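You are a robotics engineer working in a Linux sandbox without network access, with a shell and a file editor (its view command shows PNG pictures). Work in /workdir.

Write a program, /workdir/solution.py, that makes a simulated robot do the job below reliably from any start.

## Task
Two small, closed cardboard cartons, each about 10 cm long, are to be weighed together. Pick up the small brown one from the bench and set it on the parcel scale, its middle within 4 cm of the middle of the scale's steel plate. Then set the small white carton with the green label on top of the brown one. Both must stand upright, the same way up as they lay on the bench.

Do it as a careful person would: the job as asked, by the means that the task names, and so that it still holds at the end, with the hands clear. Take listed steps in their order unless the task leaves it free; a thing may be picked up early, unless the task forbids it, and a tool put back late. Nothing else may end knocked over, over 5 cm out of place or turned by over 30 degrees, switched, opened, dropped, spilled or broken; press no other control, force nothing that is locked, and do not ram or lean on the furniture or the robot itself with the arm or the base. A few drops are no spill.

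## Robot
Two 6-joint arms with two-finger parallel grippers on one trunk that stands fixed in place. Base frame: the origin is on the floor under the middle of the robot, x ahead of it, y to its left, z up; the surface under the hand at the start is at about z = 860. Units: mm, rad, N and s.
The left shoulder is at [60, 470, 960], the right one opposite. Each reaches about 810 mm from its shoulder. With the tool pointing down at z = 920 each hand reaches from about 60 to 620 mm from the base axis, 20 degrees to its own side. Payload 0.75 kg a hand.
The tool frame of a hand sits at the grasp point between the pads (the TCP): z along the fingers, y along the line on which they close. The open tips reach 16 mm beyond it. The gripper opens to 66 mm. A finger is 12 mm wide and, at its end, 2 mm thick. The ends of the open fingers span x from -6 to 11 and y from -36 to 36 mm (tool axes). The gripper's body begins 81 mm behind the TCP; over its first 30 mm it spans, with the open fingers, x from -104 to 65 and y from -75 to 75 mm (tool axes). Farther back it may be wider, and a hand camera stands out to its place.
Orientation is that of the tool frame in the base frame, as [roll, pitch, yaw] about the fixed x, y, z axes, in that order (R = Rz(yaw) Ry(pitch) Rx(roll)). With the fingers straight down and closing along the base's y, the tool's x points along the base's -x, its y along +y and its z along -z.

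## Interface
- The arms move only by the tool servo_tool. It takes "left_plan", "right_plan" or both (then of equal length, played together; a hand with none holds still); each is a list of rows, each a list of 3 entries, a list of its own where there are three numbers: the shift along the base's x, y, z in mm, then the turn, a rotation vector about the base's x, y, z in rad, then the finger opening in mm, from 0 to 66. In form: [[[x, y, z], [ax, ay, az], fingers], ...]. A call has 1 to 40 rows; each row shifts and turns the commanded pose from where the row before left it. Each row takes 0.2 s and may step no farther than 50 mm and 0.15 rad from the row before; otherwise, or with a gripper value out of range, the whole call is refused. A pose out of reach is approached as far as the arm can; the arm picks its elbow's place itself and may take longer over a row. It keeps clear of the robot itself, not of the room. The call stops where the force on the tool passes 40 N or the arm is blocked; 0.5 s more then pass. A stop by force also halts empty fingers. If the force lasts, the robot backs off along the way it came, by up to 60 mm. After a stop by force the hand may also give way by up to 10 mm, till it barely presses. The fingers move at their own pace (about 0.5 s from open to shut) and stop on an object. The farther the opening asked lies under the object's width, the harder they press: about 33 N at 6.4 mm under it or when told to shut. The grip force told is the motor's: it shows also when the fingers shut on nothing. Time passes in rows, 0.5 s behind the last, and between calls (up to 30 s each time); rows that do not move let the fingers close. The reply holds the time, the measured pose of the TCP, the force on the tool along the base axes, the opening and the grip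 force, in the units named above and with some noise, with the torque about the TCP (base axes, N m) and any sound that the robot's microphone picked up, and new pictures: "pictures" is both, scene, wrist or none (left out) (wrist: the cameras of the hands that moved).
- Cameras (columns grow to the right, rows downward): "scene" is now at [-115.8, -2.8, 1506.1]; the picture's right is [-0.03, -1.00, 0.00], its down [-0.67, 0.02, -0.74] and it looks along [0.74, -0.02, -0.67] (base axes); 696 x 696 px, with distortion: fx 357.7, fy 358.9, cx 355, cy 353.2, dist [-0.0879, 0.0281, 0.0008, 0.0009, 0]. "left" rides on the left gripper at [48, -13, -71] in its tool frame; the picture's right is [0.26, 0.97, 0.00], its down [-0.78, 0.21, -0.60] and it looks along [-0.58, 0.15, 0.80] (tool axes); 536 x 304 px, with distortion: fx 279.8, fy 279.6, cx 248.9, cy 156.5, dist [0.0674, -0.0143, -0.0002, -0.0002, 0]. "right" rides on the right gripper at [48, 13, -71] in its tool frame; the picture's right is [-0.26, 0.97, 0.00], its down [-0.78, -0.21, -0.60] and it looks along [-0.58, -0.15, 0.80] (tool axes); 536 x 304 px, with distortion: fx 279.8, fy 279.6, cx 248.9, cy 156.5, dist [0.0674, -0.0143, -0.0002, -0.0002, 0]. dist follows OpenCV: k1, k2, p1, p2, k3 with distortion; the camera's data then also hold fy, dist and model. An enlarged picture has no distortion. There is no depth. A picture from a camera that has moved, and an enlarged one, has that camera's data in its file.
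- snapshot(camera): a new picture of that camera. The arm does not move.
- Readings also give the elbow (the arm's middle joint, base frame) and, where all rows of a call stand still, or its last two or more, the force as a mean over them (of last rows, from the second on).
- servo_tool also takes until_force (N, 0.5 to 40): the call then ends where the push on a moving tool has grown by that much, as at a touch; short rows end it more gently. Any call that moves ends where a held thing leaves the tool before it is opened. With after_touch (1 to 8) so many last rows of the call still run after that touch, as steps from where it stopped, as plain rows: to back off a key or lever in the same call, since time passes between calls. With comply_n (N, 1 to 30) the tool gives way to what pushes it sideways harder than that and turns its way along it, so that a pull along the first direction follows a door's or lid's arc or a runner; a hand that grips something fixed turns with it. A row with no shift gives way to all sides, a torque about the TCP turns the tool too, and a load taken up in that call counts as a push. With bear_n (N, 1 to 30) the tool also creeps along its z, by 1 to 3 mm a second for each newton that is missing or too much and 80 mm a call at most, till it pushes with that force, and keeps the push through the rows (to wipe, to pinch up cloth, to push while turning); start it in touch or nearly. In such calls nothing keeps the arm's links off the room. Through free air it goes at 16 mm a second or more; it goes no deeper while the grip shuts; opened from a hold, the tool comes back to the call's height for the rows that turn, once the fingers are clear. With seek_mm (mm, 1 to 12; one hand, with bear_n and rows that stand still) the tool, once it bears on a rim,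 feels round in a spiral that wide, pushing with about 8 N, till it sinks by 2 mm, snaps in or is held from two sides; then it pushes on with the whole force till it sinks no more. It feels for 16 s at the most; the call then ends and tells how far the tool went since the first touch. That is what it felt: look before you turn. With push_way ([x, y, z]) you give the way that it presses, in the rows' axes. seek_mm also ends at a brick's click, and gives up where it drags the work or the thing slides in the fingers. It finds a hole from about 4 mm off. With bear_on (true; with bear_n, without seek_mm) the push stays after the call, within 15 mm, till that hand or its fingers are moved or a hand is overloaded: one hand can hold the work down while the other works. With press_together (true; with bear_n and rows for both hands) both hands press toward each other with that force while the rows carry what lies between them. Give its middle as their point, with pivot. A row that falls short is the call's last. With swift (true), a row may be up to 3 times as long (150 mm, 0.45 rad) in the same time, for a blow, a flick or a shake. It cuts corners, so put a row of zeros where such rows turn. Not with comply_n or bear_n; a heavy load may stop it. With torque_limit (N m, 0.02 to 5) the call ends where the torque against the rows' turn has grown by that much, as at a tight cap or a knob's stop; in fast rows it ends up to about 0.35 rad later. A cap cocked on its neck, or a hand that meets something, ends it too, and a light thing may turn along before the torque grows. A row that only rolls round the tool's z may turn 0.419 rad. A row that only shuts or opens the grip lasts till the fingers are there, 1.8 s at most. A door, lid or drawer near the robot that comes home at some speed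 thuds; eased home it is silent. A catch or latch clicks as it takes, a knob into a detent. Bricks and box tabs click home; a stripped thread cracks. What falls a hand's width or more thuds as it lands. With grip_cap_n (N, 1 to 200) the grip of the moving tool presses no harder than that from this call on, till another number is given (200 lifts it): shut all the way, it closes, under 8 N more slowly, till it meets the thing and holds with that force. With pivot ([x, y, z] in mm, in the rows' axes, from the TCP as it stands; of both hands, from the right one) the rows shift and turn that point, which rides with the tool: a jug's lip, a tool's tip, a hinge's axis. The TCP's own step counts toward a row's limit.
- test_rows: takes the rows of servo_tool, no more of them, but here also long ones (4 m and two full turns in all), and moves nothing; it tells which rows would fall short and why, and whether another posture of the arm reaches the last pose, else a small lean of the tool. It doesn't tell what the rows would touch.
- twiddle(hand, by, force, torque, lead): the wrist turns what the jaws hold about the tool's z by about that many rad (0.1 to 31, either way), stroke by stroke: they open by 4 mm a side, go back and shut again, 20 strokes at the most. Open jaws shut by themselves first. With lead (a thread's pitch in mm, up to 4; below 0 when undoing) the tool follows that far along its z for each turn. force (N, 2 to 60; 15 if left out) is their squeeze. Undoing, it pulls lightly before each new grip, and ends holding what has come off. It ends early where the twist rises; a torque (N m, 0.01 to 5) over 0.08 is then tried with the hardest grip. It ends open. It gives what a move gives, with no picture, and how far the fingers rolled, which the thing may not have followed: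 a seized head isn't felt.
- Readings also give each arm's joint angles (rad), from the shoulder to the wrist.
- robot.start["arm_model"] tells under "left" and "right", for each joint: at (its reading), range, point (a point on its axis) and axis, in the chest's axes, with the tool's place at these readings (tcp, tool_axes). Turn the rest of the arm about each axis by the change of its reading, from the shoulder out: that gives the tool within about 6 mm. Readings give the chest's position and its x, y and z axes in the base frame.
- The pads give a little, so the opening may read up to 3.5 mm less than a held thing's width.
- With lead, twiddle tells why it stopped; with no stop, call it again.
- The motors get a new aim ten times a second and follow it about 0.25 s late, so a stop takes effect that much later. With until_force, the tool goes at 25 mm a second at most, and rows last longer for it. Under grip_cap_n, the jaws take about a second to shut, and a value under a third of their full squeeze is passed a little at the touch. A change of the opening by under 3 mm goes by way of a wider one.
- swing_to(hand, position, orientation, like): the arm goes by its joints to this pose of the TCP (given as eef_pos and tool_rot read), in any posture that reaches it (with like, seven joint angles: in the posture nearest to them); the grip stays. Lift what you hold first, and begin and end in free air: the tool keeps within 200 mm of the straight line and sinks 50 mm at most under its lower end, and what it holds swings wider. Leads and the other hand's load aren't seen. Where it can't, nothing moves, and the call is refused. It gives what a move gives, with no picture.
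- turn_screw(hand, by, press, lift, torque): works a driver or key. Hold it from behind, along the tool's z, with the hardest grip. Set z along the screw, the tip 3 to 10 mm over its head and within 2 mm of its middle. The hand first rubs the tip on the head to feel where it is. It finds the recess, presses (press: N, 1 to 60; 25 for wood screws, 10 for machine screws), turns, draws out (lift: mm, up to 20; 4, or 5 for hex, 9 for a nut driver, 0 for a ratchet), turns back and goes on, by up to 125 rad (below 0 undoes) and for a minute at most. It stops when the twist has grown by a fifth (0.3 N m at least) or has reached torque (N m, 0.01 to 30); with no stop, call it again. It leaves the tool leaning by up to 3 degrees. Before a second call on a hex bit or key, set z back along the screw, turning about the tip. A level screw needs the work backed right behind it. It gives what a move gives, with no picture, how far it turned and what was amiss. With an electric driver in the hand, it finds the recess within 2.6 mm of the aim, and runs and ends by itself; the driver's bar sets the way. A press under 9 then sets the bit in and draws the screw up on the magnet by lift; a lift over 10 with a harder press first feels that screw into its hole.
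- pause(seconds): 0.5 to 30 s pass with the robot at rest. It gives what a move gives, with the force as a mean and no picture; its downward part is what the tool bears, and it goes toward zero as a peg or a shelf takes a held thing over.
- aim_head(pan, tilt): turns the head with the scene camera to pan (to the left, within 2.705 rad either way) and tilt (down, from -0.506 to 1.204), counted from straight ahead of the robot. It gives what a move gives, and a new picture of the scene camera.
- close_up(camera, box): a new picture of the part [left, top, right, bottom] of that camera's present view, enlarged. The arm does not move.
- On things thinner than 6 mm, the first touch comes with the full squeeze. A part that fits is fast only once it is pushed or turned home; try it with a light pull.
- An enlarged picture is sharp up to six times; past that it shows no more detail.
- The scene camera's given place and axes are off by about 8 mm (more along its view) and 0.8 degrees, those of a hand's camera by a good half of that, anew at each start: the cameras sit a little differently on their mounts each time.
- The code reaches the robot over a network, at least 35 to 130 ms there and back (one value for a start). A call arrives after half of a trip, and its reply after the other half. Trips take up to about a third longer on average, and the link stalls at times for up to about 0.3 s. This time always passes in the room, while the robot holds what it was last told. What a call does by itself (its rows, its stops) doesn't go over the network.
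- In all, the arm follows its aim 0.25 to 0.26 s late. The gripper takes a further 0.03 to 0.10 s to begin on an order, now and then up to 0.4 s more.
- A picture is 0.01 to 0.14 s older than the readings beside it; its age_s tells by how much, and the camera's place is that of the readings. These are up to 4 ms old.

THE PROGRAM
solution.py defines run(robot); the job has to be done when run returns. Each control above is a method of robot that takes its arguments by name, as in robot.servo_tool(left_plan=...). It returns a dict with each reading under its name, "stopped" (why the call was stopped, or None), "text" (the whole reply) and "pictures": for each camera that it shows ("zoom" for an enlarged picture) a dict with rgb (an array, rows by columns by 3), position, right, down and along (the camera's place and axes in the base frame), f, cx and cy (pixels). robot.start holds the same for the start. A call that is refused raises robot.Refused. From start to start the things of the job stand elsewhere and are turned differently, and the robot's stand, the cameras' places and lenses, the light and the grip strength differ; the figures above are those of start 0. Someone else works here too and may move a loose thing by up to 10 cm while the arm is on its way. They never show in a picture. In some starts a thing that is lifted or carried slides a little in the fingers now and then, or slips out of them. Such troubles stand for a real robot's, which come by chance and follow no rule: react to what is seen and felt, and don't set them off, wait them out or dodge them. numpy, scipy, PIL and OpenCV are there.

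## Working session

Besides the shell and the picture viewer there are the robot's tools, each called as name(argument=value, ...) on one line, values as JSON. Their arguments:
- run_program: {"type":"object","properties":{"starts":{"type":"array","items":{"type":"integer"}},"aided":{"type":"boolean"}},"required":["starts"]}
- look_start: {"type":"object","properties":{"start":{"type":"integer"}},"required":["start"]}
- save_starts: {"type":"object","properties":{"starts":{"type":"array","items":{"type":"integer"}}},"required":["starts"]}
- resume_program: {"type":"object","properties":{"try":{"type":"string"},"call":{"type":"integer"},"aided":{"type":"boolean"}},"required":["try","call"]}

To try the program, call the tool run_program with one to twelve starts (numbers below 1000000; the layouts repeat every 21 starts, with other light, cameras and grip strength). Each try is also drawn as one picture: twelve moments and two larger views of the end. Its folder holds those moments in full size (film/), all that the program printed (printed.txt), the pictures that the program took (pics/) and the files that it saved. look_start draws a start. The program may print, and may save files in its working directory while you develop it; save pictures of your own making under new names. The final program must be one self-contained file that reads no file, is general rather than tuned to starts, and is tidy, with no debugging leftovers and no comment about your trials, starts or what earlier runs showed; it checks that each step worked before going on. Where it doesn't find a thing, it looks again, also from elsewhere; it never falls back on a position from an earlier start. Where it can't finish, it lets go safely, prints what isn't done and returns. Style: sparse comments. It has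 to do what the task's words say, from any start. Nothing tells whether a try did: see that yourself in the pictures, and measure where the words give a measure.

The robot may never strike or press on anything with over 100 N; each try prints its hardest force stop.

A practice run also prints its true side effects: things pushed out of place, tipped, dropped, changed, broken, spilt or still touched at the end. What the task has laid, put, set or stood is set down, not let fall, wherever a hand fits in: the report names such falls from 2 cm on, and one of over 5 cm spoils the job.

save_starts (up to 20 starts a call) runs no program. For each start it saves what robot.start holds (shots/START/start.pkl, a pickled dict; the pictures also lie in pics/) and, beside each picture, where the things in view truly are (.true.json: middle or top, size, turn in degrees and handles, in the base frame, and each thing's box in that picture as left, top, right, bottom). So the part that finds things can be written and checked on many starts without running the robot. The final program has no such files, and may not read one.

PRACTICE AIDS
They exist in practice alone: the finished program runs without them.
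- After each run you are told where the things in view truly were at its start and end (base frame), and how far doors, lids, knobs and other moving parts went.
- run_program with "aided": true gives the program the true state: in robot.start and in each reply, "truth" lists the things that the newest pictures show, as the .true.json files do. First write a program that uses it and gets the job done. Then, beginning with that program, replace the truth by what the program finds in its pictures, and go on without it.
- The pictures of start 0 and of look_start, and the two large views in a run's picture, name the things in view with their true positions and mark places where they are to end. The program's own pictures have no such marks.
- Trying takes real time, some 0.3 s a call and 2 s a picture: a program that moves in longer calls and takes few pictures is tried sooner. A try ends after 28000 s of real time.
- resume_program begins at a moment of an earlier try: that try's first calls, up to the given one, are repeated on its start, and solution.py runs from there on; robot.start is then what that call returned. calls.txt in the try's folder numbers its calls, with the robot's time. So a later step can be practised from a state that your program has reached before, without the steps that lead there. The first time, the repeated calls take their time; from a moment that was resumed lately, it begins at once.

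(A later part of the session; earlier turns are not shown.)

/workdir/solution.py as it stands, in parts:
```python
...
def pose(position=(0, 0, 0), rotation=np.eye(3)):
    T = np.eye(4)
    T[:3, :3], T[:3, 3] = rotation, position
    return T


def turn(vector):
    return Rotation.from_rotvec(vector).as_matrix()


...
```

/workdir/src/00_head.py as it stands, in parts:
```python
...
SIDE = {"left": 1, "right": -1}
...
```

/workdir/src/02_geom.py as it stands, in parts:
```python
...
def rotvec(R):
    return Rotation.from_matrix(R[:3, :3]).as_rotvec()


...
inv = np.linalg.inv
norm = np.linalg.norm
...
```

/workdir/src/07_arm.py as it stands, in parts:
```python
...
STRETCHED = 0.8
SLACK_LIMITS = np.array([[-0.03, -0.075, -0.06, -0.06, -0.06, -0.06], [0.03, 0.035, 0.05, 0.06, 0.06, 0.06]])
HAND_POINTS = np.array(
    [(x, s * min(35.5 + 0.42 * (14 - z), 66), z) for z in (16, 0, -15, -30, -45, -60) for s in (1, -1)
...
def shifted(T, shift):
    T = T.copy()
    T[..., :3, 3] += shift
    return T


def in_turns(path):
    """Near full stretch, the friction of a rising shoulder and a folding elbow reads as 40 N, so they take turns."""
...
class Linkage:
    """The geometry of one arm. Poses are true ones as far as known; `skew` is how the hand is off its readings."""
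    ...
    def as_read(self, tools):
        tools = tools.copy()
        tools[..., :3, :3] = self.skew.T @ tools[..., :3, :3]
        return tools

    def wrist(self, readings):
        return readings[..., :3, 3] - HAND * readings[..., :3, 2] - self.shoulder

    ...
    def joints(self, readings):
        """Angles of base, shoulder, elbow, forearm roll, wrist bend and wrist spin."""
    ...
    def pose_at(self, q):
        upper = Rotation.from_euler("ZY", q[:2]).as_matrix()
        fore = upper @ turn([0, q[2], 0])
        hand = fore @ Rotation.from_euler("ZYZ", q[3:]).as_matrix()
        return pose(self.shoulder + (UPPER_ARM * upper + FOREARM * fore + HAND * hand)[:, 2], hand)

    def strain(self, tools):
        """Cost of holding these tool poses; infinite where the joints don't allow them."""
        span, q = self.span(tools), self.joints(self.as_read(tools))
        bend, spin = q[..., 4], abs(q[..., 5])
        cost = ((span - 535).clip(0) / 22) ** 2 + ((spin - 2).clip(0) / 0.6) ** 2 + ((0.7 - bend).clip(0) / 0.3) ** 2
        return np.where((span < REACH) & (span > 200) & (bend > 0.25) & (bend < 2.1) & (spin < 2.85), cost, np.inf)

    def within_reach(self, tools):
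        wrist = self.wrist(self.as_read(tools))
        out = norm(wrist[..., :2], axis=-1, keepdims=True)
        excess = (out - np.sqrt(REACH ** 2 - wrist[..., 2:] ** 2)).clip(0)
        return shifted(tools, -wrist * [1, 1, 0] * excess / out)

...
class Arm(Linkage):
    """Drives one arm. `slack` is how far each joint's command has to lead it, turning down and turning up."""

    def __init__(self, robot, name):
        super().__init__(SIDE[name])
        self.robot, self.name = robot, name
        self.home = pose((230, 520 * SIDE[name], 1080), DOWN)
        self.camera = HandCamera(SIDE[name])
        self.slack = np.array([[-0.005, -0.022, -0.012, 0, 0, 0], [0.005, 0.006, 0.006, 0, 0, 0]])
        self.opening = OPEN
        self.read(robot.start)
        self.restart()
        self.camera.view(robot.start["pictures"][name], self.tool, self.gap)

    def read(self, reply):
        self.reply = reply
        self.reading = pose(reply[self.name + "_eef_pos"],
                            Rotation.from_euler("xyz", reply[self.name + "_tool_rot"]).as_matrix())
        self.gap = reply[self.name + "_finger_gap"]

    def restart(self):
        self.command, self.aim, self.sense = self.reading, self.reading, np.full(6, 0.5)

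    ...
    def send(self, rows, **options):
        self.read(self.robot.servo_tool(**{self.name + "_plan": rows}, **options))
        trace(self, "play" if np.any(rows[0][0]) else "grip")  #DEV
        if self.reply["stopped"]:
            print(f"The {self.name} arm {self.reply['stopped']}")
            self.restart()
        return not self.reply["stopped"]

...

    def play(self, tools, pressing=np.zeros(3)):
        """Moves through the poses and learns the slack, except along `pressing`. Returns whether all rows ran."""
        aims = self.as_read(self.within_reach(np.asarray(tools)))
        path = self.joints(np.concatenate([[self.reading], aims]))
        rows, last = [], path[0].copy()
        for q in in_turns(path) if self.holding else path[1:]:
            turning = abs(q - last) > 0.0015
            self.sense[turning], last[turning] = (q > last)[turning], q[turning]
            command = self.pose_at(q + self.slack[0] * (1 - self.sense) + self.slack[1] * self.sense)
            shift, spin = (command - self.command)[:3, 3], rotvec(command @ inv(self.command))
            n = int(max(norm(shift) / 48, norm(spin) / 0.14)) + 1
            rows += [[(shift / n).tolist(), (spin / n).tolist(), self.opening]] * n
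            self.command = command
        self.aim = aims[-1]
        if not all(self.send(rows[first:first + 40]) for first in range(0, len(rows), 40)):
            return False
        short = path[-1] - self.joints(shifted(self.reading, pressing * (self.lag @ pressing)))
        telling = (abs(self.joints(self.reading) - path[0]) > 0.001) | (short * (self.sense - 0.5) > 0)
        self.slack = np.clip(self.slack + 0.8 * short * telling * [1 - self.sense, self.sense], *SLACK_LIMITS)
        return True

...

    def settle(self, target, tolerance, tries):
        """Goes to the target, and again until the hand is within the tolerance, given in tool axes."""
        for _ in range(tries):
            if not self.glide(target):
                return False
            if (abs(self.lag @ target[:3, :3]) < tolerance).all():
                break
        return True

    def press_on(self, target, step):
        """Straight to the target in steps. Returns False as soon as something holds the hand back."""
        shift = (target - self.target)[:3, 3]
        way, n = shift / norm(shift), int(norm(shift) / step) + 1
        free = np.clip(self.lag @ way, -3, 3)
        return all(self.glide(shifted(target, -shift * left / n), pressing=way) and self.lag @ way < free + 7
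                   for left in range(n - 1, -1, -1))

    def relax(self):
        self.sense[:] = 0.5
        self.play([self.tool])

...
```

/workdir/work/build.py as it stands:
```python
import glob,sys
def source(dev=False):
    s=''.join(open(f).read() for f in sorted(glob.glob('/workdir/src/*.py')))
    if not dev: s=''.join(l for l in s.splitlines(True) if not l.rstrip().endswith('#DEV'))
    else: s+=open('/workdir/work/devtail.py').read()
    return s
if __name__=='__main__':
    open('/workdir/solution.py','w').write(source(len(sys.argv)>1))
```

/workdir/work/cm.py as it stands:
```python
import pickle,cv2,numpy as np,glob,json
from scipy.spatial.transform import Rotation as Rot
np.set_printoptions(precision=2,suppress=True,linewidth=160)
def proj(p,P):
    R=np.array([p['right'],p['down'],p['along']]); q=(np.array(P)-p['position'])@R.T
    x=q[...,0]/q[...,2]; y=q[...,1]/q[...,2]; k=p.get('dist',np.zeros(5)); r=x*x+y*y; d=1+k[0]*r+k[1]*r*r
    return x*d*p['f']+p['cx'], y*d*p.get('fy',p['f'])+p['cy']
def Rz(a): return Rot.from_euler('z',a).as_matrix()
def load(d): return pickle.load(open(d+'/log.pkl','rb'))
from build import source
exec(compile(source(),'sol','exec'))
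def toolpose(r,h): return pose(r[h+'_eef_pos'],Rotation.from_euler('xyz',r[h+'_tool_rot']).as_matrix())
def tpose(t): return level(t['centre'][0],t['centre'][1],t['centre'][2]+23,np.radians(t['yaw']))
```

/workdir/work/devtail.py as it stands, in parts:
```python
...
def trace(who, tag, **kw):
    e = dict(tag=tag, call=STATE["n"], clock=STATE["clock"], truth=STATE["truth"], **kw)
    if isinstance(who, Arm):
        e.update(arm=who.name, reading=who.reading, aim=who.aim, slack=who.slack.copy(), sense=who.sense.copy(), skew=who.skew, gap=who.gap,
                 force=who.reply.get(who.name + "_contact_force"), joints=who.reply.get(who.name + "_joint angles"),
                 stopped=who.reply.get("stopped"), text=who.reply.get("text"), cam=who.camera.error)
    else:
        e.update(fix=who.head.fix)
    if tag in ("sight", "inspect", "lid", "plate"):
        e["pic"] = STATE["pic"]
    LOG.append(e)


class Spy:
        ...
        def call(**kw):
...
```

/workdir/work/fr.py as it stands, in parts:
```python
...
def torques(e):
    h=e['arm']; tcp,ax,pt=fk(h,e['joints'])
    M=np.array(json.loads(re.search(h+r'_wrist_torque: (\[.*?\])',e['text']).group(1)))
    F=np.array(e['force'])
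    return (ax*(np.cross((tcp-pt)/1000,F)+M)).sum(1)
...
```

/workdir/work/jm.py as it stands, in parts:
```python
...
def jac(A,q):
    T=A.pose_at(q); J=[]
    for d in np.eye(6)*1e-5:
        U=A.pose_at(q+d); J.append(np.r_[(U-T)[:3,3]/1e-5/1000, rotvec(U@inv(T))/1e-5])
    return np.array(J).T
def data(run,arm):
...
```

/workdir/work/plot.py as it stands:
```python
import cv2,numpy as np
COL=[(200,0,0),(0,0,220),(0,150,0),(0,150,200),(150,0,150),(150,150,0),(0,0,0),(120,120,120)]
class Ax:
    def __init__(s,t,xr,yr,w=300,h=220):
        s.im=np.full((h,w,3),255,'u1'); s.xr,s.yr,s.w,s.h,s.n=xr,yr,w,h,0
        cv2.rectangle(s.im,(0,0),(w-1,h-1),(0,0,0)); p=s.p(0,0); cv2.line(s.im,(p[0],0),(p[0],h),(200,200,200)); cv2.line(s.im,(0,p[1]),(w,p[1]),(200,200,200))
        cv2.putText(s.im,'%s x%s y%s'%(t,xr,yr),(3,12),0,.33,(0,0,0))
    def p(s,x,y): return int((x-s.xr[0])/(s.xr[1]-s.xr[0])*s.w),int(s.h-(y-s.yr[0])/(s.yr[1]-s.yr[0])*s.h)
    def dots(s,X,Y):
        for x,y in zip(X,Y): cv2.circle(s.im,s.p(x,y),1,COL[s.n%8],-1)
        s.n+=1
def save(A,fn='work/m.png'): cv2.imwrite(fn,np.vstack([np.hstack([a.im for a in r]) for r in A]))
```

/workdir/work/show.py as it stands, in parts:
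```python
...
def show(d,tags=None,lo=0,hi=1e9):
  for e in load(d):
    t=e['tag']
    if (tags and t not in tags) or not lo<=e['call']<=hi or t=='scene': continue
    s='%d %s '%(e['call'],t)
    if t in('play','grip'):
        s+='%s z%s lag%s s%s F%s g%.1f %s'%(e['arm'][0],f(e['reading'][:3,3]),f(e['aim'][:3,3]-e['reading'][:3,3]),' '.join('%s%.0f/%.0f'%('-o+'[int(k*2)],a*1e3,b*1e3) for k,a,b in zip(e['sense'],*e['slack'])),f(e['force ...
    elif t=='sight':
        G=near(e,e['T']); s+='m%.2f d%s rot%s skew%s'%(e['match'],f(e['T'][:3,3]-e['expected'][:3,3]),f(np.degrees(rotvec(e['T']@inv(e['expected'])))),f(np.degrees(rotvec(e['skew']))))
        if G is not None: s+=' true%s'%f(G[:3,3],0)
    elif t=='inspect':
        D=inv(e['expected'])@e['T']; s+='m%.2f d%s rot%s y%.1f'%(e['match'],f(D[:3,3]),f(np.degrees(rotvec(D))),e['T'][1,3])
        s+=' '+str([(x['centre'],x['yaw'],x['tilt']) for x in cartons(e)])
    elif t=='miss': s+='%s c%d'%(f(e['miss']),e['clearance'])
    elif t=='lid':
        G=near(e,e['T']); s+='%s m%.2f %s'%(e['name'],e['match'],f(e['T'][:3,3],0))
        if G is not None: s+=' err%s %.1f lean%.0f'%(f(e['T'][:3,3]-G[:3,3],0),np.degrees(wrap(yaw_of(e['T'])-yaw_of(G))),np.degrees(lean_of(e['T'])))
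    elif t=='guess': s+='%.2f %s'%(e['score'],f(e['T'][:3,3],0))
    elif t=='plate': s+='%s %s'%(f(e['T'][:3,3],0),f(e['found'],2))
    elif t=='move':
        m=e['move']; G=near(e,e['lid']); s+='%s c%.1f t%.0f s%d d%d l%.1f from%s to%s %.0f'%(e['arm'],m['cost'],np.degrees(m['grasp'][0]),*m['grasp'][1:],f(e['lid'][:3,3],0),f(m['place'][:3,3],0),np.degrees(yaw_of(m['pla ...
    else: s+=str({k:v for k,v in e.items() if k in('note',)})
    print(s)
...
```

View /workdir/work/m.png

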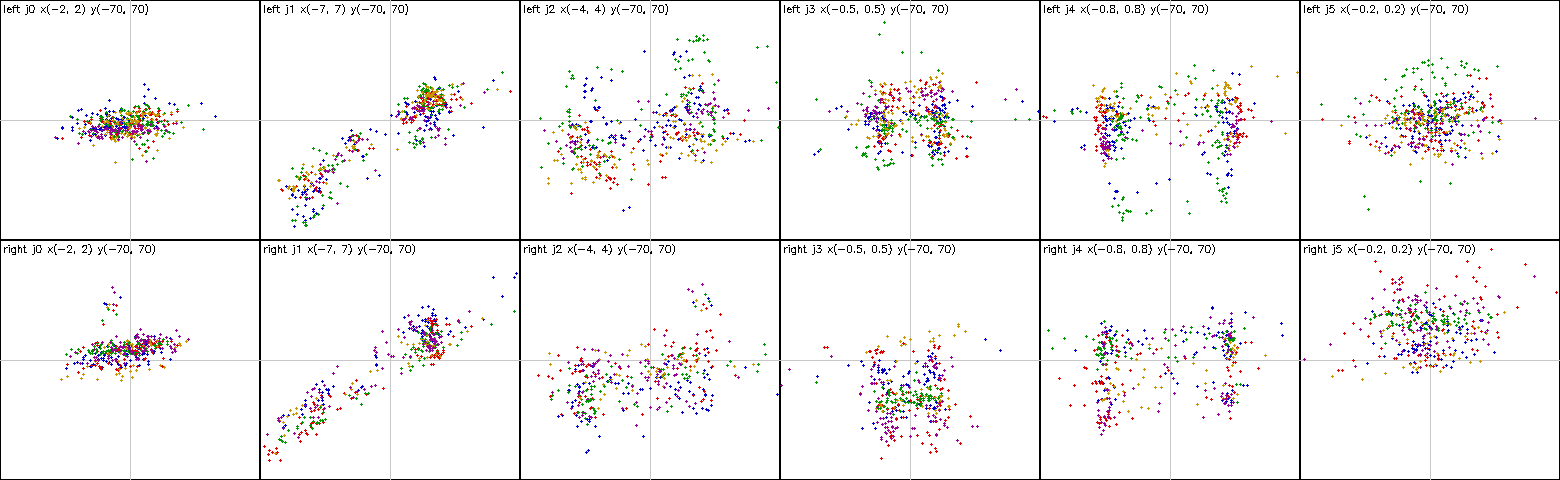

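```bash
cd /workdir && cat > work/jm3.py <<'E'
import sys; sys.path.insert(0,'work')
from jm import *
from plot import *
S=[]
for arm in ('left','right'):
    for run in ('011_start17','011_start1','011_start2','011_start5','011_start6'):
        S.append((arm,run,[d for d in data('runs/'+run,arm) if not d['stopped'] and d['tag']=='play']))
comp=[]
for j in range(6):
    x=np.concatenate([np.diff([-d['tau'][j] for d in D]) for _,_,D in S]); y=np.concatenate([np.diff([(d['cmd']-d['q'])[j] for d in D]) for _,_,D in S])
    c=x@y/(x@x); comp.append(c); print(j,'compl mrad/Nm %.1f'%(c*1e3),'res %.1f'%(1e3*np.std(y-c*x)))
comp=np.array(comp)
rows=[]; dd=[]; mv=[]; oo=[]
for arm,run,D in S:
    A=Linkage(SIDE[arm]); O=[]
    for d in D:
        T=A.pose_at(d['q']-comp*d['tau']); U=A.pose_at(d['cmd']); O.append(np.r_[(U-T)[:3,3],1e3*rotvec(U@inv(T))])
    O=np.array(O); P=np.array([A.pose_at(d['cmd']) for d in D])
    dd.append(np.diff(O,axis=0)); mv.append(np.c_[np.diff(P[:,:3,3],axis=0),[1e3*rotvec(b@inv(a)) for a,b in zip(P,P[1:])]]); oo.append(O)
    a=Ax(arm+run+' pos',(0,100),(-12,12),390,180); b=Ax('rot',(0,100),(-50,50),390,180)
    for k in range(3): a.dots(range(0,len(O)),O[:,k]); b.dots(range(len(O)),O[:,3+k])
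    rows.append([a,b])
save([rows[i]+rows[i+5] for i in range(5)])
dd=np.concatenate(dd); mv=np.concatenate(mv); n=norm(mv[:,:3],axis=1)
for lo,hi in((0,5),(5,12),(12,30),(30,80),(80,200),(200,2000)):
    m=(n>lo)&(n<=hi); print(lo,hi,m.sum(),dd[m].std(0))
for lag in(1,2,3,5,10,20): print(lag,np.concatenate([O[lag:]-O[:-lag] for O in oo]).std(0))
E
python work/jm3.py
```

```text
0 compl mrad/Nm 0.5 res 5.9
1 compl mrad/Nm 6.5 res 6.0
2 compl mrad/Nm 4.4 res 10.6
3 compl mrad/Nm 7.6 res 7.6
4 compl mrad/Nm 7.0 res 8.3
5 compl mrad/Nm 1.7 res 7.9
0 5 90 [1.01 1.12 2.78 6.33 5.71 4.25]
5 12 231 [1.08 1.24 2.19 5.47 4.52 4.73]
12 30 154 [1.4  1.84 3.35 8.42 6.47 5.26]
30 80 84 [1.75 1.8  2.64 6.57 5.7  5.41]
80 200 40 [1.18 1.37 2.27 4.08 5.81 4.19]
200 2000 50 [ 1.38  1.94 10.38 23.5  19.8   8.11]
1 [1.3  1.56 3.9  9.13 7.68 5.22]
2 [ 1.67  1.92  4.37 10.34  9.16  6.39]
3 [ 1.9   2.2   4.78 11.44 10.25  6.98]
5 [ 2.07  2.44  5.19 12.36 11.78  6.99]
10 [ 2.26  2.6   5.61 13.84 14.58  7.04]
20 [ 2.32  2.67  6.28 15.4  19.05  8.16]
```

View /workdir/work/m.png

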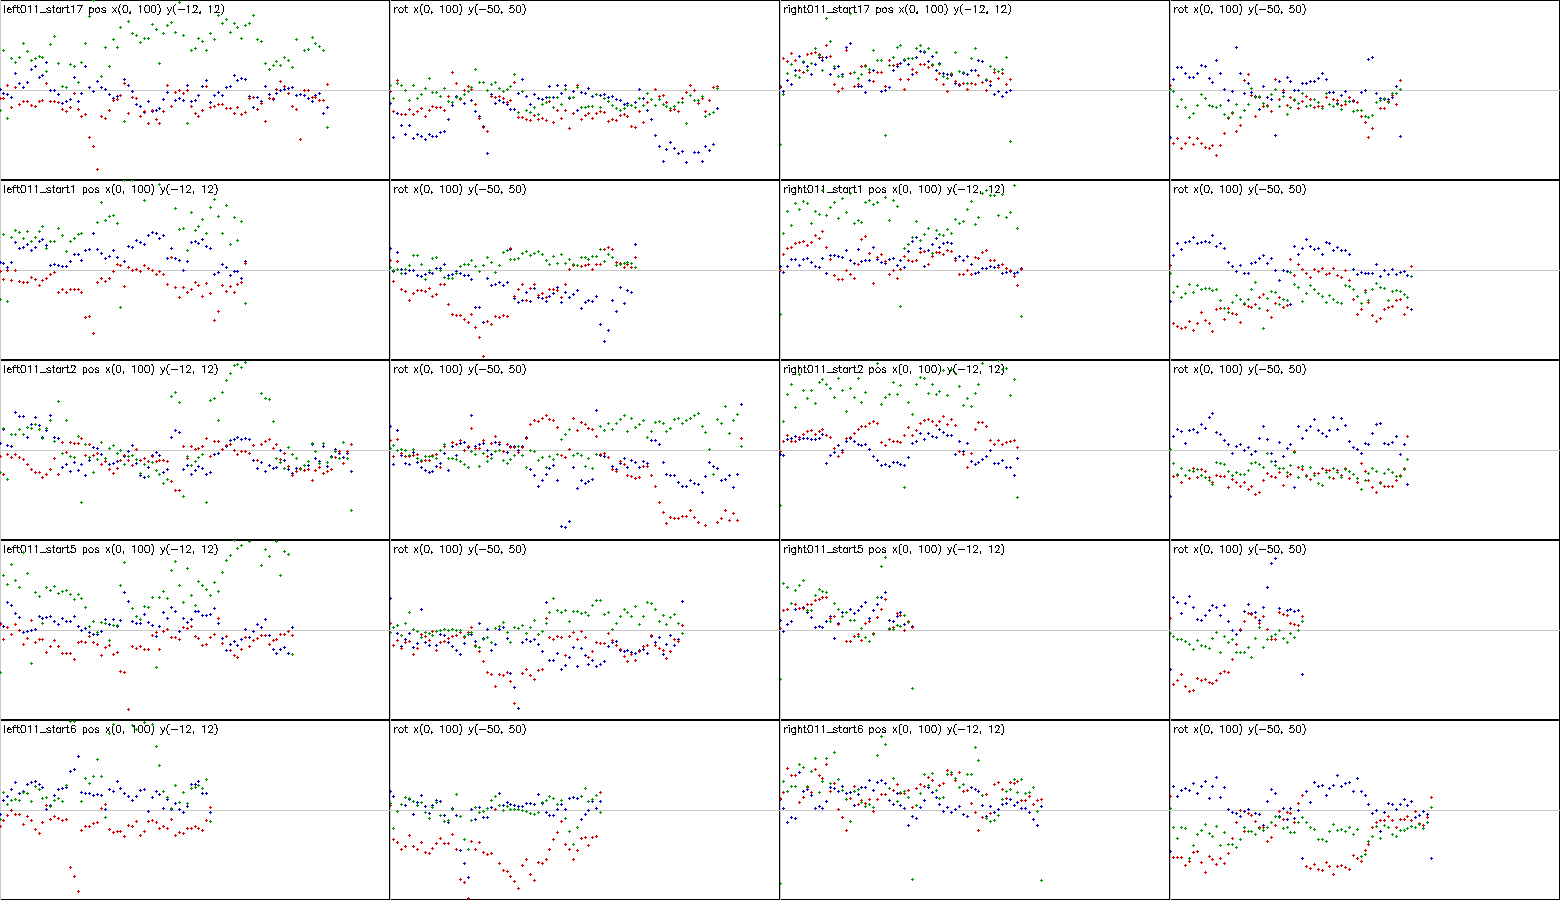

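```bash
cd /workdir
cat > work/jm4.py <<'E'
import sys; sys.path.insert(0,'work')
from jm import *
from plot import *
rows=[]
runs=('011_start17','011_start1','011_start2','011_start5','011_start6')
for arm in ('left','right'):
    A=Linkage(SIDE[arm])
    row=[Ax('%s shoulder vs reach'%arm,(0,700),(-7,7),400,300),Ax('elbow vs reach from elbow',(0,500),(-4,4),400,300),Ax('sh cmd-q',(0,700),(-70,50),400,300)]
    for run in runs:
        D=[d for d in data('runs/'+run,arm) if not d['stopped'] and d['tag']=='play']
        X=[[],[],[]];Y=[[],[],[]]
        for a,d in zip(D,D[1:]):
            T=A.pose_at(d['q']); w=A.wrist(T); r=norm(w[:2]); mv=d['q']-a['q']
            rt=norm((T[:3,3]-A.shoulder)[:2])
            if abs(mv[1])>0.006: X[0].append(r); Y[0].append(-d['tau'][1]); X[2].append(r); Y[2].append(1e3*(d['cmd']-d['q'])[1])
            if abs(mv[2])>0.012: X[1].append(r-305.9*np.sin(d['q'][1])); Y[1].append(-d['tau'][2])
        for k in range(3): row[k].dots(X[k],Y[k])
    rows.append(row)
save(rows)
E
python work/jm4.py
```

```text
(no output)
```

View /workdir/work/m.png

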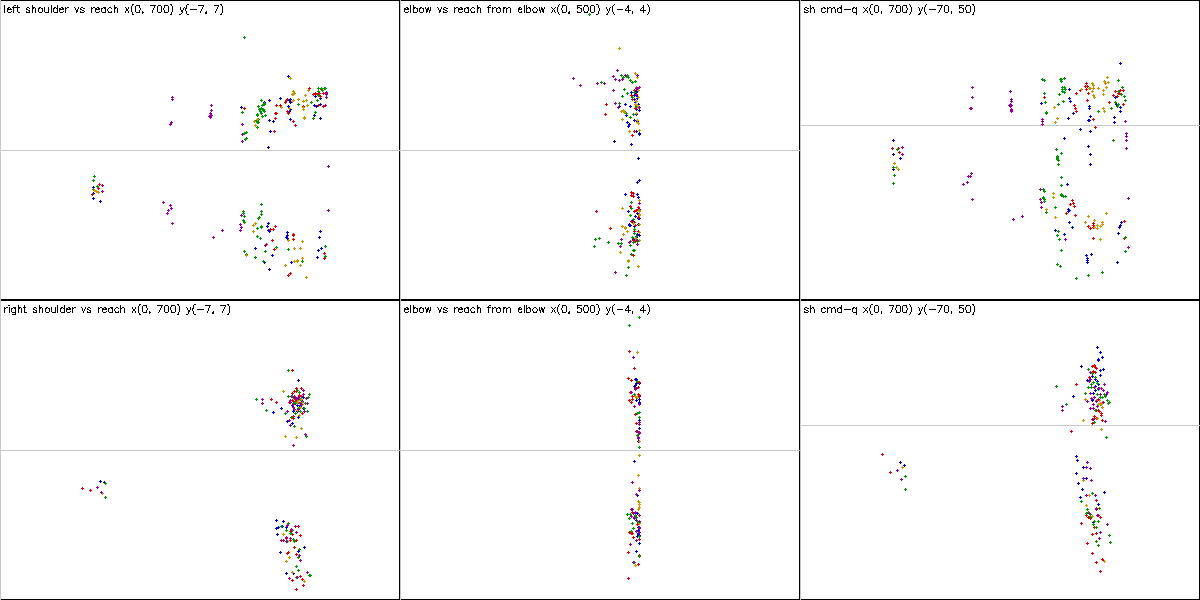

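```bash
cd /workdir && cat > work/jm5.py <<'E'
import sys; sys.path.insert(0,'work')
from jm import *
import os
runs=('011_start17','011_start1','011_start2','011_start5','011_start6')
if os.path.exists('work/S.pkl'): S=pickle.load(open('work/S.pkl','rb'))
else:
    S=[(arm,run,data('runs/'+run,arm)) for arm in('left','right') for run in runs]
    for arm,run,D in S:
        A=Linkage(SIDE[arm])
        for d in D: d['Jac']=jac(A,d['q']); d['r']=norm(A.wrist(A.pose_at(d['q']))[:2])
    pickle.dump(S,open('work/S.pkl','wb'))
def ev(comp,edge,g=0.7,ge=0.0,cart=True,gh=0.0,verbose=False):
    E=[];B=[]
    for arm,run,D in S:
        off=np.zeros(6); e=edge.copy(); last=None; hold=False
        for d in D:
            if d['stopped']: last=None; continue
            sc=np.ones(6); sc[1]=(d['r']+70)/570
            tau=-d['tau']; J=d['Jac']
            o=np.linalg.solve(J,off) if cart else off
            if last is not None and d['tag']=='play':
                c=d['cmd']-o
                qp=np.clip(last['q'],c-comp*e[1]*sc,c-comp*e[0]*sc)
                small=norm((J@(d['aim']-last['q']))[:3])<0.045
                contact=tau[1]>3.3
                if small and not contact: E.append(1e3*J@(d['q']-qp)); B.append(1e3*J@(d['q']-d['aim']))
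                mv=d['q']-last['q']
                if not contact:
                  for j in range(6):
                    if abs(mv[j])>0.005 and small and (tau[j]>0)==(mv[j]>0): k=int(mv[j]>0); e[k,j]+=ge*(tau[j]/sc[j]-e[k,j])
            m=d['cmd']-d['q']-comp*tau
            if cart: m=J@m
            off=off+(g if d['tag']=='play' and last is not None and norm((J@(d['aim']-last['q']))[:3])<0.045 else 0.9 if d['tag']=='play' else 0.5)*(m-off)
            last=d
    E=np.array(E);B=np.array(B)
    if verbose: print(len(E),'base',np.sqrt((B**2).mean(0)),np.percentile(abs(B),99,axis=0)); print('   new',np.sqrt((E**2).mean(0)),np.percentile(abs(E),99,axis=0))
    return E
comp=np.array([3,6.5,4.4,7.6,7,0])*1e-3
edge=np.array([[-.4,-4.2,-1.9,-.14,-.36,0],[.4,2.3,1.3,.14,.36,0]])
if __name__=='__main__':
  ev(comp,edge,verbose=True)
  for kw in(dict(cart=False),dict(g=.5),dict(g=.9),dict(ge=.2),dict(ge=.4),dict(ge=.7)):
    E=ev(comp,edge,**kw); print(kw,np.sqrt((E**2).mean(0)),np.percentile(abs(E),99,axis=0))
  from scipy.optimize import least_squares as ls
  def f(x):
    E=ev(x[:6]*1e-3,np.array([np.r_[x[6:11],0],np.r_[x[11:16],0]]),g=x[16],ge=x[17]); return np.r_[(E/[1,1,1,4,4,4]).ravel(),x[5]]
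  r=ls(f,np.r_[comp*1e3,edge[0,:5],edge[1,:5],.7,.2],loss='soft_l1',f_scale=2,diff_step=1e-2,max_nfev=15); print(r.x)
  x=r.x; ev(x[:6]*1e-3,np.array([np.r_[x[6:11],0],np.r_[x[11:16],0]]),g=x[16],ge=x[17],verbose=True)
E
time python work/jm5.py
```

```text
493 base [2.02 1.69 4.09 7.28 8.21 5.65] [ 9.67  6.37 17.11 26.85 31.66 19.58]
   new [1.01 1.03 2.64 5.22 5.01 4.13] [ 3.26  3.24  8.53 15.44 14.31 10.64]
{'cart': False} [1.01 1.02 2.61 5.19 4.97 4.18] [ 3.14  3.2   8.52 14.62 14.48 10.81]
{'g': 0.5} [0.99 1.02 2.62 5.1  4.92 4.05] [ 3.09  3.16  7.98 15.13 14.47 10.84]
{'g': 0.9} [1.03 1.06 2.71 5.45 5.17 4.26] [ 3.19  3.31  9.24 15.05 14.73 11.21]
{'ge': 0.2} [0.99 1.02 2.65 5.19 4.97 4.13] [ 2.97  3.2   8.17 14.3  13.98 10.73]
{'ge': 0.4} [0.99 1.03 2.61 5.11 4.94 4.13] [ 2.96  3.28  8.41 14.83 13.3  10.87]
{'ge': 0.7} [1.   1.03 2.6  5.06 4.95 4.15] [ 2.98  3.56  8.39 15.41 13.91 11.11]
[ 5.37  6.7   3.57 12.89 11.4   1.31 -0.54 -5.14 -2.54 -0.16 -0.42  0.18  2.22  2.5   0.07  0.48  0.56  0.67]
493 base [2.02 1.69 4.09 7.28 8.21 5.65] [ 9.67  6.37 17.11 26.85 31.66 19.58]
   new [0.89 0.91 2.55 4.68 4.75 4.12] [ 2.82  2.61  8.38 13.69 13.11 11.02]
real	0m35.577s
user	0m36.420s
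sys	0m0.254s
```

```bash
cd /workdir && cp -r src src_v1 && python - <<'E'
s=open('src/07_arm.py').read()
s=s.replace('''SLACK_LIMITS = np.array([[-0.03, -0.075, -0.06, -0.06, -0.06, -0.06], [0.03, 0.035, 0.05, 0.06, 0.06, 0.06]])
''','''# Per joint: its give in rad per N m, and the torques at which it begins to turn down and up.
GIVE = np.array([4, 6.6, 4, 10, 10, 0]) / 1000
FRICTION = np.array([[-0.45, -4.2, -1.9, -0.15, -0.37, 0], [0.35, 2.3, 1.4, 0.12, 0.37, 0]])
''')
s=s.replace('''    def strain(self, tools):''','''    def torques(self, q, force, torque):
        """The motors' torques that read as this force and torque."""
        T = self.pose_at(q)
        return -np.array([(self.wrist(U) - self.wrist(T)) @ force / 1000 + rotvec(U @ inv(T)) @ torque
                          for U in map(self.pose_at, q + np.eye(6) * 1e-4)]) / 1e-4

    def burden(self, q):
        """How the friction of each joint scales with the weight on it."""
        return np.r_[1, (norm(self.wrist(self.pose_at(q))[:2]) + 70) / 570, 1, 1, 1, 1]

    def strain(self, tools):''')
s=s.replace('''    """Drives one arm. `slack` is how far each joint's command has to lead it, turning down and turning up."""''','''    """Drives one arm. Each joint's command leads it by its `sag` and by the give that its friction takes."""''')
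s=s.replace('''        self.slack = np.array([[-0.005, -0.022, -0.012, 0, 0, 0], [0.005, 0.006, 0.006, 0, 0, 0]])
''','''        self.friction, self.sag = FRICTION.copy(), np.zeros(6)
''')
s=s.replace('''        self.gap = reply[self.name + "_finger_gap"]
''','''        self.gap = reply[self.name + "_finger_gap"]
        self.q = self.joints(self.reading)
        self.effort = self.torques(self.q, reply[self.name + "_contact_force"], reply[self.name + "_wrist_torque"])
''')
s=s.replace('''            self.restart()
        return not self.reply["stopped"]
''','''            self.restart()
        self.sag += 0.65 * (self.joints(self.command) - self.q - GIVE * self.effort - self.sag)
        return not self.reply["stopped"]
''')
old=s[s.index("    def play(self"):s.index("    def settle(self")]
new='''    def play(self, tools, free=True):
        """Moves through the poses; in free air it learns the friction. Returns whether all rows ran."""
        aims = self.as_read(self.within_reach(np.asarray(tools)))
        path = self.joints(np.concatenate([[self.reading], aims]))
        rows, last = [], path[0].copy()
        for q in in_turns(path) if self.holding else path[1:]:
            turning = abs(q - last) > 0.0015
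            self.sense[turning], last[turning] = (q > last)[turning], q[turning]
            slot = np.array([1 - self.sense, self.sense])
            command = self.pose_at(q + self.sag + GIVE * self.burden(q) * (slot * self.friction).sum(0))
            shift, spin = (command - self.command)[:3, 3], rotvec(command @ inv(self.command))
            n = int(max(norm(shift) / 48, norm(spin) / 0.14)) + 1
            rows += [[(shift / n).tolist(), (spin / n).tolist(), self.opening]] * n
            self.command = command
        self.aim = aims[-1]
        for first in range(0, len(rows), 40):
            if not self.send(rows[first:first + 40], command=self.command if first + 40 >= len(rows) else None):
                return False
        return True
'''
print(old)
E
```

```text
    def play(self, tools, pressing=np.zeros(3)):
        """Moves through the poses and learns the slack, except along `pressing`. Returns whether all rows ran."""
        aims = self.as_read(self.within_reach(np.asarray(tools)))
        path = self.joints(np.concatenate([[self.reading], aims]))
        rows, last = [], path[0].copy()
        for q in in_turns(path) if self.holding else path[1:]:
            turning = abs(q - last) > 0.0015
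            self.sense[turning], last[turning] = (q > last)[turning], q[turning]
            command = self.pose_at(q + self.slack[0] * (1 - self.sense) + self.slack[1] * self.sense)
            shift, spin = (command - self.command)[:3, 3], rotvec(command @ inv(self.command))
            n = int(max(norm(shift) / 48, norm(spin) / 0.14)) + 1
            rows += [[(shift / n).tolist(), (spin / n).tolist(), self.opening]] * n
            self.command = command
        self.aim = aims[-1]
        if not all(self.send(rows[first:first + 40]) for first in range(0, len(rows), 40)):
            return False
        short = path[-1] - self.joints(shifted(self.reading, pressing * (self.lag @ pressing)))
        telling = (abs(self.joints(self.reading) - path[0]) > 0.001) | (short * (self.sense - 0.5) > 0)
        self.slack = np.clip(self.slack + 0.8 * short * telling * [1 - self.sense, self.sense], *SLACK_LIMITS)
        return True

    def glide(self, target, step=12.0, pressing=np.zeros(3)):
        """Straight to the target in one call."""
        start = self.target
        shift, spin = (target - start)[:3, 3], rotvec(target @ inv(start))
        n = int(max(norm(shift) / step, norm(spin) / 0.05)) + 1
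        return self.play([pose(start[:3, 3] + s * shift, turn(s * spin) @ start[:3, :3])
                          for s in np.arange(1, n + 1) / n], pressing)
```

```bash
cd /workdir && python - <<'E'
s=open('src/07_arm.py').read()
s=s.replace('''SLACK_LIMITS = np.array([[-0.03, -0.075, -0.06, -0.06, -0.06, -0.06], [0.03, 0.035, 0.05, 0.06, 0.06, 0.06]])
''','''# Per joint: its give in rad per N m, and the torques that overcome its friction in either sense.
GIVE = np.array([4, 6.6, 4, 10, 10, 0]) / 1000
FRICTION = np.array([[-0.45, -4.2, -1.9, -0.15, -0.37, -0.05], [0.35, 2.3, 1.4, 0.12, 0.37, 0.05]])
''')
s=s.replace('''    def strain(self, tools):''','''    def torques(self, q, force, torque):
        """The motors' torques that read as this force and torque."""
        T = self.pose_at(q)
        return -np.array([(self.wrist(U) - self.wrist(T)) @ force / 1000 + rotvec(U @ inv(T)) @ torque
                          for U in map(self.pose_at, q + np.eye(6) * 1e-4)]) / 1e-4

    def friction(self, q):
        """The shoulder's friction grows with the weight on it."""
        return FRICTION * [1, (norm(self.wrist(self.pose_at(q))[:2]) + 70) / 570, 1, 1, 1, 1]

    def strain(self, tools):''')
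s=s.replace('''    """Drives one arm. `slack` is how far each joint's command has to lead it, turning down and turning up."""''','''    """Drives one arm. Each joint's command leads it by its sag and by the give that its friction takes."""''')
s=s.replace('''        self.slack = np.array([[-0.005, -0.022, -0.012, 0, 0, 0], [0.005, 0.006, 0.006, 0, 0, 0]])
''','''        self.sag, self.stiffness = np.zeros(6), np.ones((2, 6))
''')
old=s[s.index("    def play(self"):s.index("    def settle(self")]
new='''    def play(self, tools, free=True):
        """Moves through the poses. Returns whether all rows ran."""
        aims = self.as_read(self.within_reach(np.asarray(tools)))
        path = self.joints(np.concatenate([[self.reading], aims]))
        rows, last = [], path[0].copy()
        for q in in_turns(path) if self.holding else path[1:]:
            turning = abs(q - last) > 0.0015
            self.sense[turning], last[turning] = (q > last)[turning], q[turning]
            drag = (self.friction(q) * self.stiffness * [1 - self.sense, self.sense]).sum(0)
            command = self.pose_at(q + self.sag + GIVE * drag)
            shift, spin = (command - self.command)[:3, 3], rotvec(command @ inv(self.command))
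            n = int(max(norm(shift) / 48, norm(spin) / 0.14)) + 1
            rows += [[(shift / n).tolist(), (spin / n).tolist(), self.opening]] * n
            self.command = command
        self.aim = aims[-1]
        if not all(self.send(rows[first:first + 40]) for first in range(0, len(rows), 40)):
            return False
        self.learn(path[0], free)
        return True

    def learn(self, before, free):
        """Updates the sag from the motors' torques, and in free air also the friction."""
        q = self.joints(self.reading)
        effort = self.torques(q, self.reply[self.name + "_contact_force"], self.reply[self.name + "_wrist_torque"])
        gain = 0.65 if norm(q - before) < 0.3 else 0.9
        self.sag += gain * (self.joints(self.command) - q - GIVE * effort - self.sag)
        if free:
            excess = effort / self.friction(q) - self.stiffness
            telling = (self.sense == [[0], [1]]) & ((excess > 0) | ((q - before) * [[-1], [1]] > 0.004))
            self.stiffness = np.clip(self.stiffness + 0.35 * excess * telling, 0.6, 1.6)

    def glide(self, target, free=True):
        """Straight to the target in one call."""
        start = self.target
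        shift, spin = (target - start)[:3, 3], rotvec(target @ inv(start))
        n = int(max(norm(shift) / 12, norm(spin) / 0.05)) + 1
        return self.play([pose(start[:3, 3] + s * shift, turn(s * spin) @ start[:3, :3])
                          for s in np.arange(1, n + 1) / n], free)

'''
s=s.replace(old,new)
s=s.replace("self.glide(shifted(target, -shift * left / n), pressing=way)","self.glide(shifted(target, -shift * left / n), free=False)")
s=s.replace("self.play([self.tool])","self.play([self.tool], free=False)")
s=s.replace("        free = np.clip(self.lag @ way, -3, 3)\n","").replace("self.lag @ way < free + 7","self.lag @ way < 7")
open('src/07_arm.py','w').write(s)
s=open('work/devtail.py').read()
s=s.replace("slack=who.slack.copy(),","sag=who.sag.copy(), stiff=who.stiffness.copy(), command=who.command,")
open('work/devtail.py','w').write(s)
s=open('work/show.py').read()
s=s.replace("""' '.join('%s%.0f/%.0f'%('-o+'[int(k*2)],a*1e3,b*1e3) for k,a,b in zip(e['sense'],*e['slack']))""","""''.join('-o+'[int(k*2)] for k in e['sense'])+f(e['sag'][:3]*1e3,0)+f(e['stiff'][:,1:3].T.ravel(),1)""")
open('work/show.py','w').write(s)
E
python work/build.py dev && grep -n "def press_on" -A 8 solution.py
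```

```text
803:    def press_on(self, target, step):
804-        """Straight to the target in steps. Returns False as soon as something holds the hand back."""
805-        shift = (target - self.target)[:3, 3]
806-        way, n = shift / norm(shift), int(norm(shift) / step) + 1
807-        return all(self.glide(shifted(target, -shift * left / n), free=False) and self.lag @ way < 7
808-                   for left in range(n - 1, -1, -1))
809-
810-    def relax(self):
811-        self.sense[:] = 0.5
```

run_program(starts=[4,7,8,9,10], aided=true)

```text
start 4: the program ran to its end; ended at 222 s after 174 calls; force stops 0; side effects: none; picture: runs/012_start4/film.png
truly, at the start (base frame, mm): spares carton middle [312.0, 224.0, 882.0], turned 140.0 degrees; parcel scale top [440.0, -188.0, 916.0], turned 88.0 degrees; spares carton middle [434.0, 115.0, 882.0], turned 115.0 degrees; parcel scale middle [472.0, -189.0, 888.0], turned 88.0 degrees; front carton flap middle [714.0, 300.0, 1038.0], turned to 112.0 degrees (shut 0.0, open 112.0); label drawer middle [379.0, -40.0, 723.0], slid to 0.0 (shut 0.0, open 360.0); tape measure middle [295.0, -400.0, 893.0], turned -90.0 degrees; tare key middle [611.0, -104.0, 900.0], slid to -0.0 (shut 0.0, open 2.0)
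truly, at the end (base frame, mm): spares carton middle [452.0, -189.0, 938.0], turned -62.0 degrees; parcel scale top [440.0, -188.0, 916.0], turned 88.0 degrees; spares carton middle [459.0, -193.0, 983.0], turned 118.0 degrees; tape measure middle [295.0, -400.0, 893.0], turned -90.0 degrees; tape drawer middle [379.0, -520.0, 723.0], slid to 0.0 (shut 0.0, open 360.0); packing slip middle [580.0, -460.0, 860.0]; marker pen middle [540.0, -730.0, 869.0], turned -75.0 degrees; parcel scale middle [472.0, -189.0, 888.0], turned 88.0 degrees
truly, parts that move: front carton flap turns from 0 (shut) to 112 (open) degrees: 112 at the start, 112 to 112 on the way, 112 at the end; label drawer slides from 0 (shut) to 360 (open) mm: 0 at the start, 0 to 0 on the way, 0 at the end; tare key slides from 0 (shut) to 2 (open) mm: -0 at the start, -0 to -0 on the way, -0 at the end; tape drawer slides from 0 (shut) to 360 (open) mm: 0 at the start, 0 to 0 on the way, 0 at the end; right carton flap turns from 0 (shut) to 112 (open) degrees: 112 at the start, 112 to 112 on the way, 112 at the end
The left arm takes the brown carton to a free spot.
The right arm takes the brown carton to its goal.
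The left arm takes the white carton to a free spot.
The right arm takes the white carton to its goal.
Done: the white carton stands on the brown one, on the scale.
cpu 32 calls 174

start 7: the program ran to its end; ended at 263 s after 195 calls; force stops 0; side effects: none; picture: runs/012_start7/film.png
truly, at the start (base frame, mm): spares carton middle [347.0, 74.0, 882.0], turned 161.0 degrees; parcel scale top [457.0, -196.0, 916.0], turned 83.0 degrees; spares carton middle [529.0, 177.0, 882.0], turned 153.0 degrees; parcel scale middle [489.0, -200.0, 888.0], turned 83.0 degrees; label drawer middle [379.0, -90.0, 723.0], slid to 0.0 (shut 0.0, open 360.0); tape measure middle [368.0, -450.0, 893.0], turned -90.0 degrees; tare key middle [635.0, -126.0, 900.0], slid to -0.0 (shut 0.0, open 2.0)
truly, at the end (base frame, mm): spares carton middle [463.0, -198.0, 938.0], turned 112.0 degrees; parcel scale top [457.0, -196.0, 916.0], turned 83.0 degrees; spares carton middle [467.0, -203.0, 983.0], turned 111.0 degrees; tape measure middle [368.0, -450.0, 893.0], turned -90.0 degrees; tape drawer middle [379.0, -570.0, 723.0], slid to 0.0 (shut 0.0, open 360.0); packing slip middle [580.0, -510.0, 860.0]; parcel scale middle [489.0, -200.0, 888.0], turned 83.0 degrees
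truly, parts that move: label drawer slides from 0 (shut) to 360 (open) mm: 0 at the start, 0 to 0 on the way, 0 at the end; tare key slides from 0 (shut) to 2 (open) mm: -0 at the start, -0 to -0 on the way, -0 at the end; tape drawer slides from 0 (shut) to 360 (open) mm: 0 at the start, 0 to 0 on the way, 0 at the end; front carton flap turns from 0 (shut) to 112 (open) degrees: 112 at the start, 112 to 112 on the way, 112 at the end; right carton flap turns from 0 (shut) to 112 (open) degrees: 112 at the start, 112 to 112 on the way, 112 at the end; left carton flap turns from 0 (shut) to 112 (open) degrees: 112 at the start, 112 to 112 on the way, 112 at the end; back carton flap turns from 0 (shut) to 112 (open) degrees: 112 at the start, 112 to 112 on the way, 112 at the end
The left arm takes the brown carton to a free spot.
The left arm takes the brown carton to a free spot.
The right arm takes the brown carton to its goal.
The left arm takes the white carton to a free spot.
The right arm takes the white carton to its goal.
Done: the white carton stands on the brown one, on the scale.
cpu 38 calls 195

start 8: the program ran to its end; ended at 592 s after 392 calls; force stops 0; side effects: none; picture: runs/012_start8/film.png
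truly, at the start (base frame, mm): spares carton middle [295.0, 217.0, 882.0], turned 38.0 degrees; parcel scale top [466.0, -94.0, 916.0], turned -90.0 degrees; spares carton middle [571.0, 104.0, 882.0], turned 6.0 degrees; tare key middle [297.0, -183.0, 900.0], slid to -0.0 (shut 0.0, open 2.0); parcel scale middle [433.0, -94.0, 888.0], turned -90.0 degrees; label drawer middle [379.0, -40.0, 723.0], slid to 0.0 (shut 0.0, open 360.0); tape measure middle [352.0, -400.0, 893.0], turned -90.0 degrees; front carton flap middle [714.0, 300.0, 1038.0], turned to 112.0 degrees (shut 0.0, open 112.0)
truly, at the end (base frame, mm): spares carton middle [469.0, -90.0, 938.0], turned 90.0 degrees; parcel scale top [466.0, -94.0, 916.0], turned -90.0 degrees; spares carton middle [569.0, 97.0, 882.0], turned 12.0 degrees; tape measure middle [352.0, -400.0, 893.0], turned -90.0 degrees; tape drawer middle [378.0, -520.0, 723.0], slid to 0.0 (shut 0.0, open 360.0); tare key middle [297.0, -183.0, 900.0], slid to -0.0 (shut 0.0, open 2.0); packing slip middle [580.0, -460.0, 860.0]; marker pen middle [540.0, -730.0, 869.0], turned -75.0 degrees
truly, parts that move: tare key slides from 0 (shut) to 2 (open) mm: -0 at the start, -0 to -0 on the way, -0 at the end; label drawer slides from 0 (shut) to 360 (open) mm: 0 at the start, 0 to 0 on the way, 0 at the end; front carton flap turns from 0 (shut) to 112 (open) degrees: 112 at the start, 112 to 112 on the way, 112 at the end; tape drawer slides from 0 (shut) to 360 (open) mm: 0 at the start, 0 to 0 on the way, 0 at the end; right carton flap turns from 0 (shut) to 112 (open) degrees: 112 at the start, 112 to 112 on the way, 112 at the end; back carton flap turns from 0 (shut) to 112 (open) degrees: 112 at the start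, 112 to 112 on the way, 112 at the end; left carton flap turns from 0 (shut) to 112 (open) degrees: 112 at the start, 112 to 112 on the way, 112 at the end
The left arm takes the brown carton to its goal.
The brown carton isn't where it was expected.
The right arm takes the brown carton to its goal.
The left arm takes the white carton to a free spot.
The fingers don't get round the white carton.
The left arm takes the white carton to a free spot.
The fingers don't get round the white carton.
The left arm takes the white carton to a free spot.
The fingers don't get round the white carton.
The left arm takes the white carton to its goal.
The fingers don't get round the white carton.
The left arm takes the white carton to a free spot.
The fingers don't get round the white carton.
The left arm takes the white carton to a free spot.
The fingers don't get round the white carton.
The left arm takes the white carton to a free spot.
The fingers don't get round the white carton.
The left arm takes the white carton to a free spot.
The fingers don't get round the white carton.
The left arm takes the white carton to a free spot.
The fingers don't get round the white carton.
The left arm takes the white carton to a free spot.
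The fingers don't get round the white carton.
The left arm takes the white carton to its goal.
The fingers don't get round the white carton.
The left arm takes the white carton to a free spot.
The fingers don't get round the white carton.
The left arm takes the white carton to a free spot.
The fingers don't get round the white carton.
The left arm takes the white carton to a free spot.
The fingers don't get round the white carton.
Not done: too many attempts.
cpu 106 calls 392

start 9: the program ran to its end; ended at 382 s after 258 calls; force stops 0; side effects: spares tipped; spares was dropped, not set down; spares carton was let fall 8 cm into its place; picture: runs/012_start9/film.png
truly, at the start (base frame, mm): spares carton middle [405.0, 266.0, 882.0], turned -89.0 degrees; parcel scale top [561.0, -76.0, 916.0], turned -95.0 degrees; spares carton middle [611.0, 305.0, 882.0], turned -21.0 degrees; tare key middle [386.0, -151.0, 900.0], slid to -0.0 (shut 0.0, open 2.0); parcel scale middle [529.0, -73.0, 888.0], turned -95.0 degrees; front carton flap middle [714.0, 300.0, 1038.0], turned to 112.0 degrees (shut 0.0, open 112.0); label drawer middle [379.0, -40.0, 723.0], slid to 0.0 (shut 0.0, open 360.0); tape measure middle [400.0, -321.0, 893.0], turned -90.0 degrees; left carton flap middle [830.0, 451.0, 1031.0], turned to 112.0 degrees (shut 0.0, open 112.0); packing carton middle [830.0, 300.0, 925.0], turned -90.0 degrees
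truly, at the end (base frame, mm): spares carton middle [345.0, 128.0, 890.0], turned -143.0 degrees; parcel scale top [561.0, -76.0, 916.0], turned -95.0 degrees; spares carton middle [611.0, 305.0, 882.0], turned -21.0 degrees; tape measure middle [400.0, -321.0, 893.0], turned -90.0 degrees; tape drawer middle [378.0, -520.0, 723.0], slid to 0.0 (shut 0.0, open 360.0); packing slip middle [580.0, -460.0, 860.0]; tare key middle [386.0, -151.0, 900.0], slid to -0.0 (shut 0.0, open 2.0); marker pen middle [540.0, -730.0, 869.0], turned -75.0 degrees
truly, parts that move: tare key slides from 0 (shut) to 2 (open) mm: -0 at the start, -0 to -0 on the way, -0 at the end; front carton flap turns from 0 (shut) to 112 (open) degrees: 112 at the start, 112 to 112 on the way, 112 at the end; label drawer slides from 0 (shut) to 360 (open) mm: 0 at the start, 0 to 0 on the way, 0 at the end; left carton flap turns from 0 (shut) to 112 (open) degrees: 112 at the start, 112 to 112 on the way, 112 at the end; tape drawer slides from 0 (shut) to 360 (open) mm: 0 at the start, 0 to 0 on the way, 0 at the end; right carton flap turns from 0 (shut) to 112 (open) degrees: 112 at the start, 112 to 112 on the way, 112 at the end
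The left arm takes the brown carton to a free spot.
The left arm stopped in row 1 (left hand): the held thing left the tool; the commanded pose is now the measured one
The right arm takes the brown carton to its goal.
The right arm stopped in row 11 (right hand): the held thing left the tool; the commanded pose is now the measured one
The brown carton slipped out.
The right arm takes the brown carton to its goal.
The fingers don't get round the brown carton.
The left arm takes the brown carton to a free spot.
The right arm takes the brown carton to its goal.
The right arm stopped in row 9 (right hand): the held thing left the tool; the commanded pose is now the measured one
The brown carton slipped out.
Not done: I can't find the brown carton upright.
cpu 186 calls 258

start 10: the program ran to its end; ended at 171 s after 107 calls; force stops 0; side effects: none; picture: runs/012_start10/film.png
truly, at the start (base frame, mm): spares carton middle [327.0, 252.0, 882.0], turned -5.0 degrees; parcel scale top [485.0, -161.0, 916.0], turned -170.0 degrees; spares carton middle [492.0, 127.0, 882.0], turned -19.0 degrees; tare key middle [368.0, -10.0, 900.0], slid to -0.0 (shut 0.0, open 2.0); parcel scale middle [479.0, -129.0, 888.0], turned -170.0 degrees; label drawer middle [429.0, 10.0, 723.0], slid to 0.0 (shut 0.0, open 360.0); tape measure middle [273.0, -350.0, 893.0], turned -90.0 degrees; front carton flap middle [764.0, 350.0, 1038.0], turned to 112.0 degrees (shut 0.0, open 112.0)
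truly, at the end (base frame, mm): spares carton middle [327.0, 252.0, 882.0], turned -5.0 degrees; parcel scale top [485.0, -161.0, 916.0], turned -170.0 degrees; spares carton middle [492.0, 127.0, 882.0], turned -19.0 degrees; tape measure middle [273.0, -350.0, 893.0], turned -90.0 degrees; tape drawer middle [428.0, -470.0, 723.0], slid to 0.0 (shut 0.0, open 360.0)
truly, parts that move: tare key slides from 0 (shut) to 2 (open) mm: -0 at the start, -0 to -0 on the way, -0 at the end; label drawer slides from 0 (shut) to 360 (open) mm: 0 at the start, 0 to 0 on the way, 0 at the end; front carton flap turns from 0 (shut) to 112 (open) degrees: 112 at the start, 112 to 112 on the way, 112 at the end; tape drawer slides from 0 (shut) to 360 (open) mm: 0 at the start, 0 to 0 on the way, 0 at the end
Not done: I can't find the brown carton upright.
cpu 150 calls 107
```

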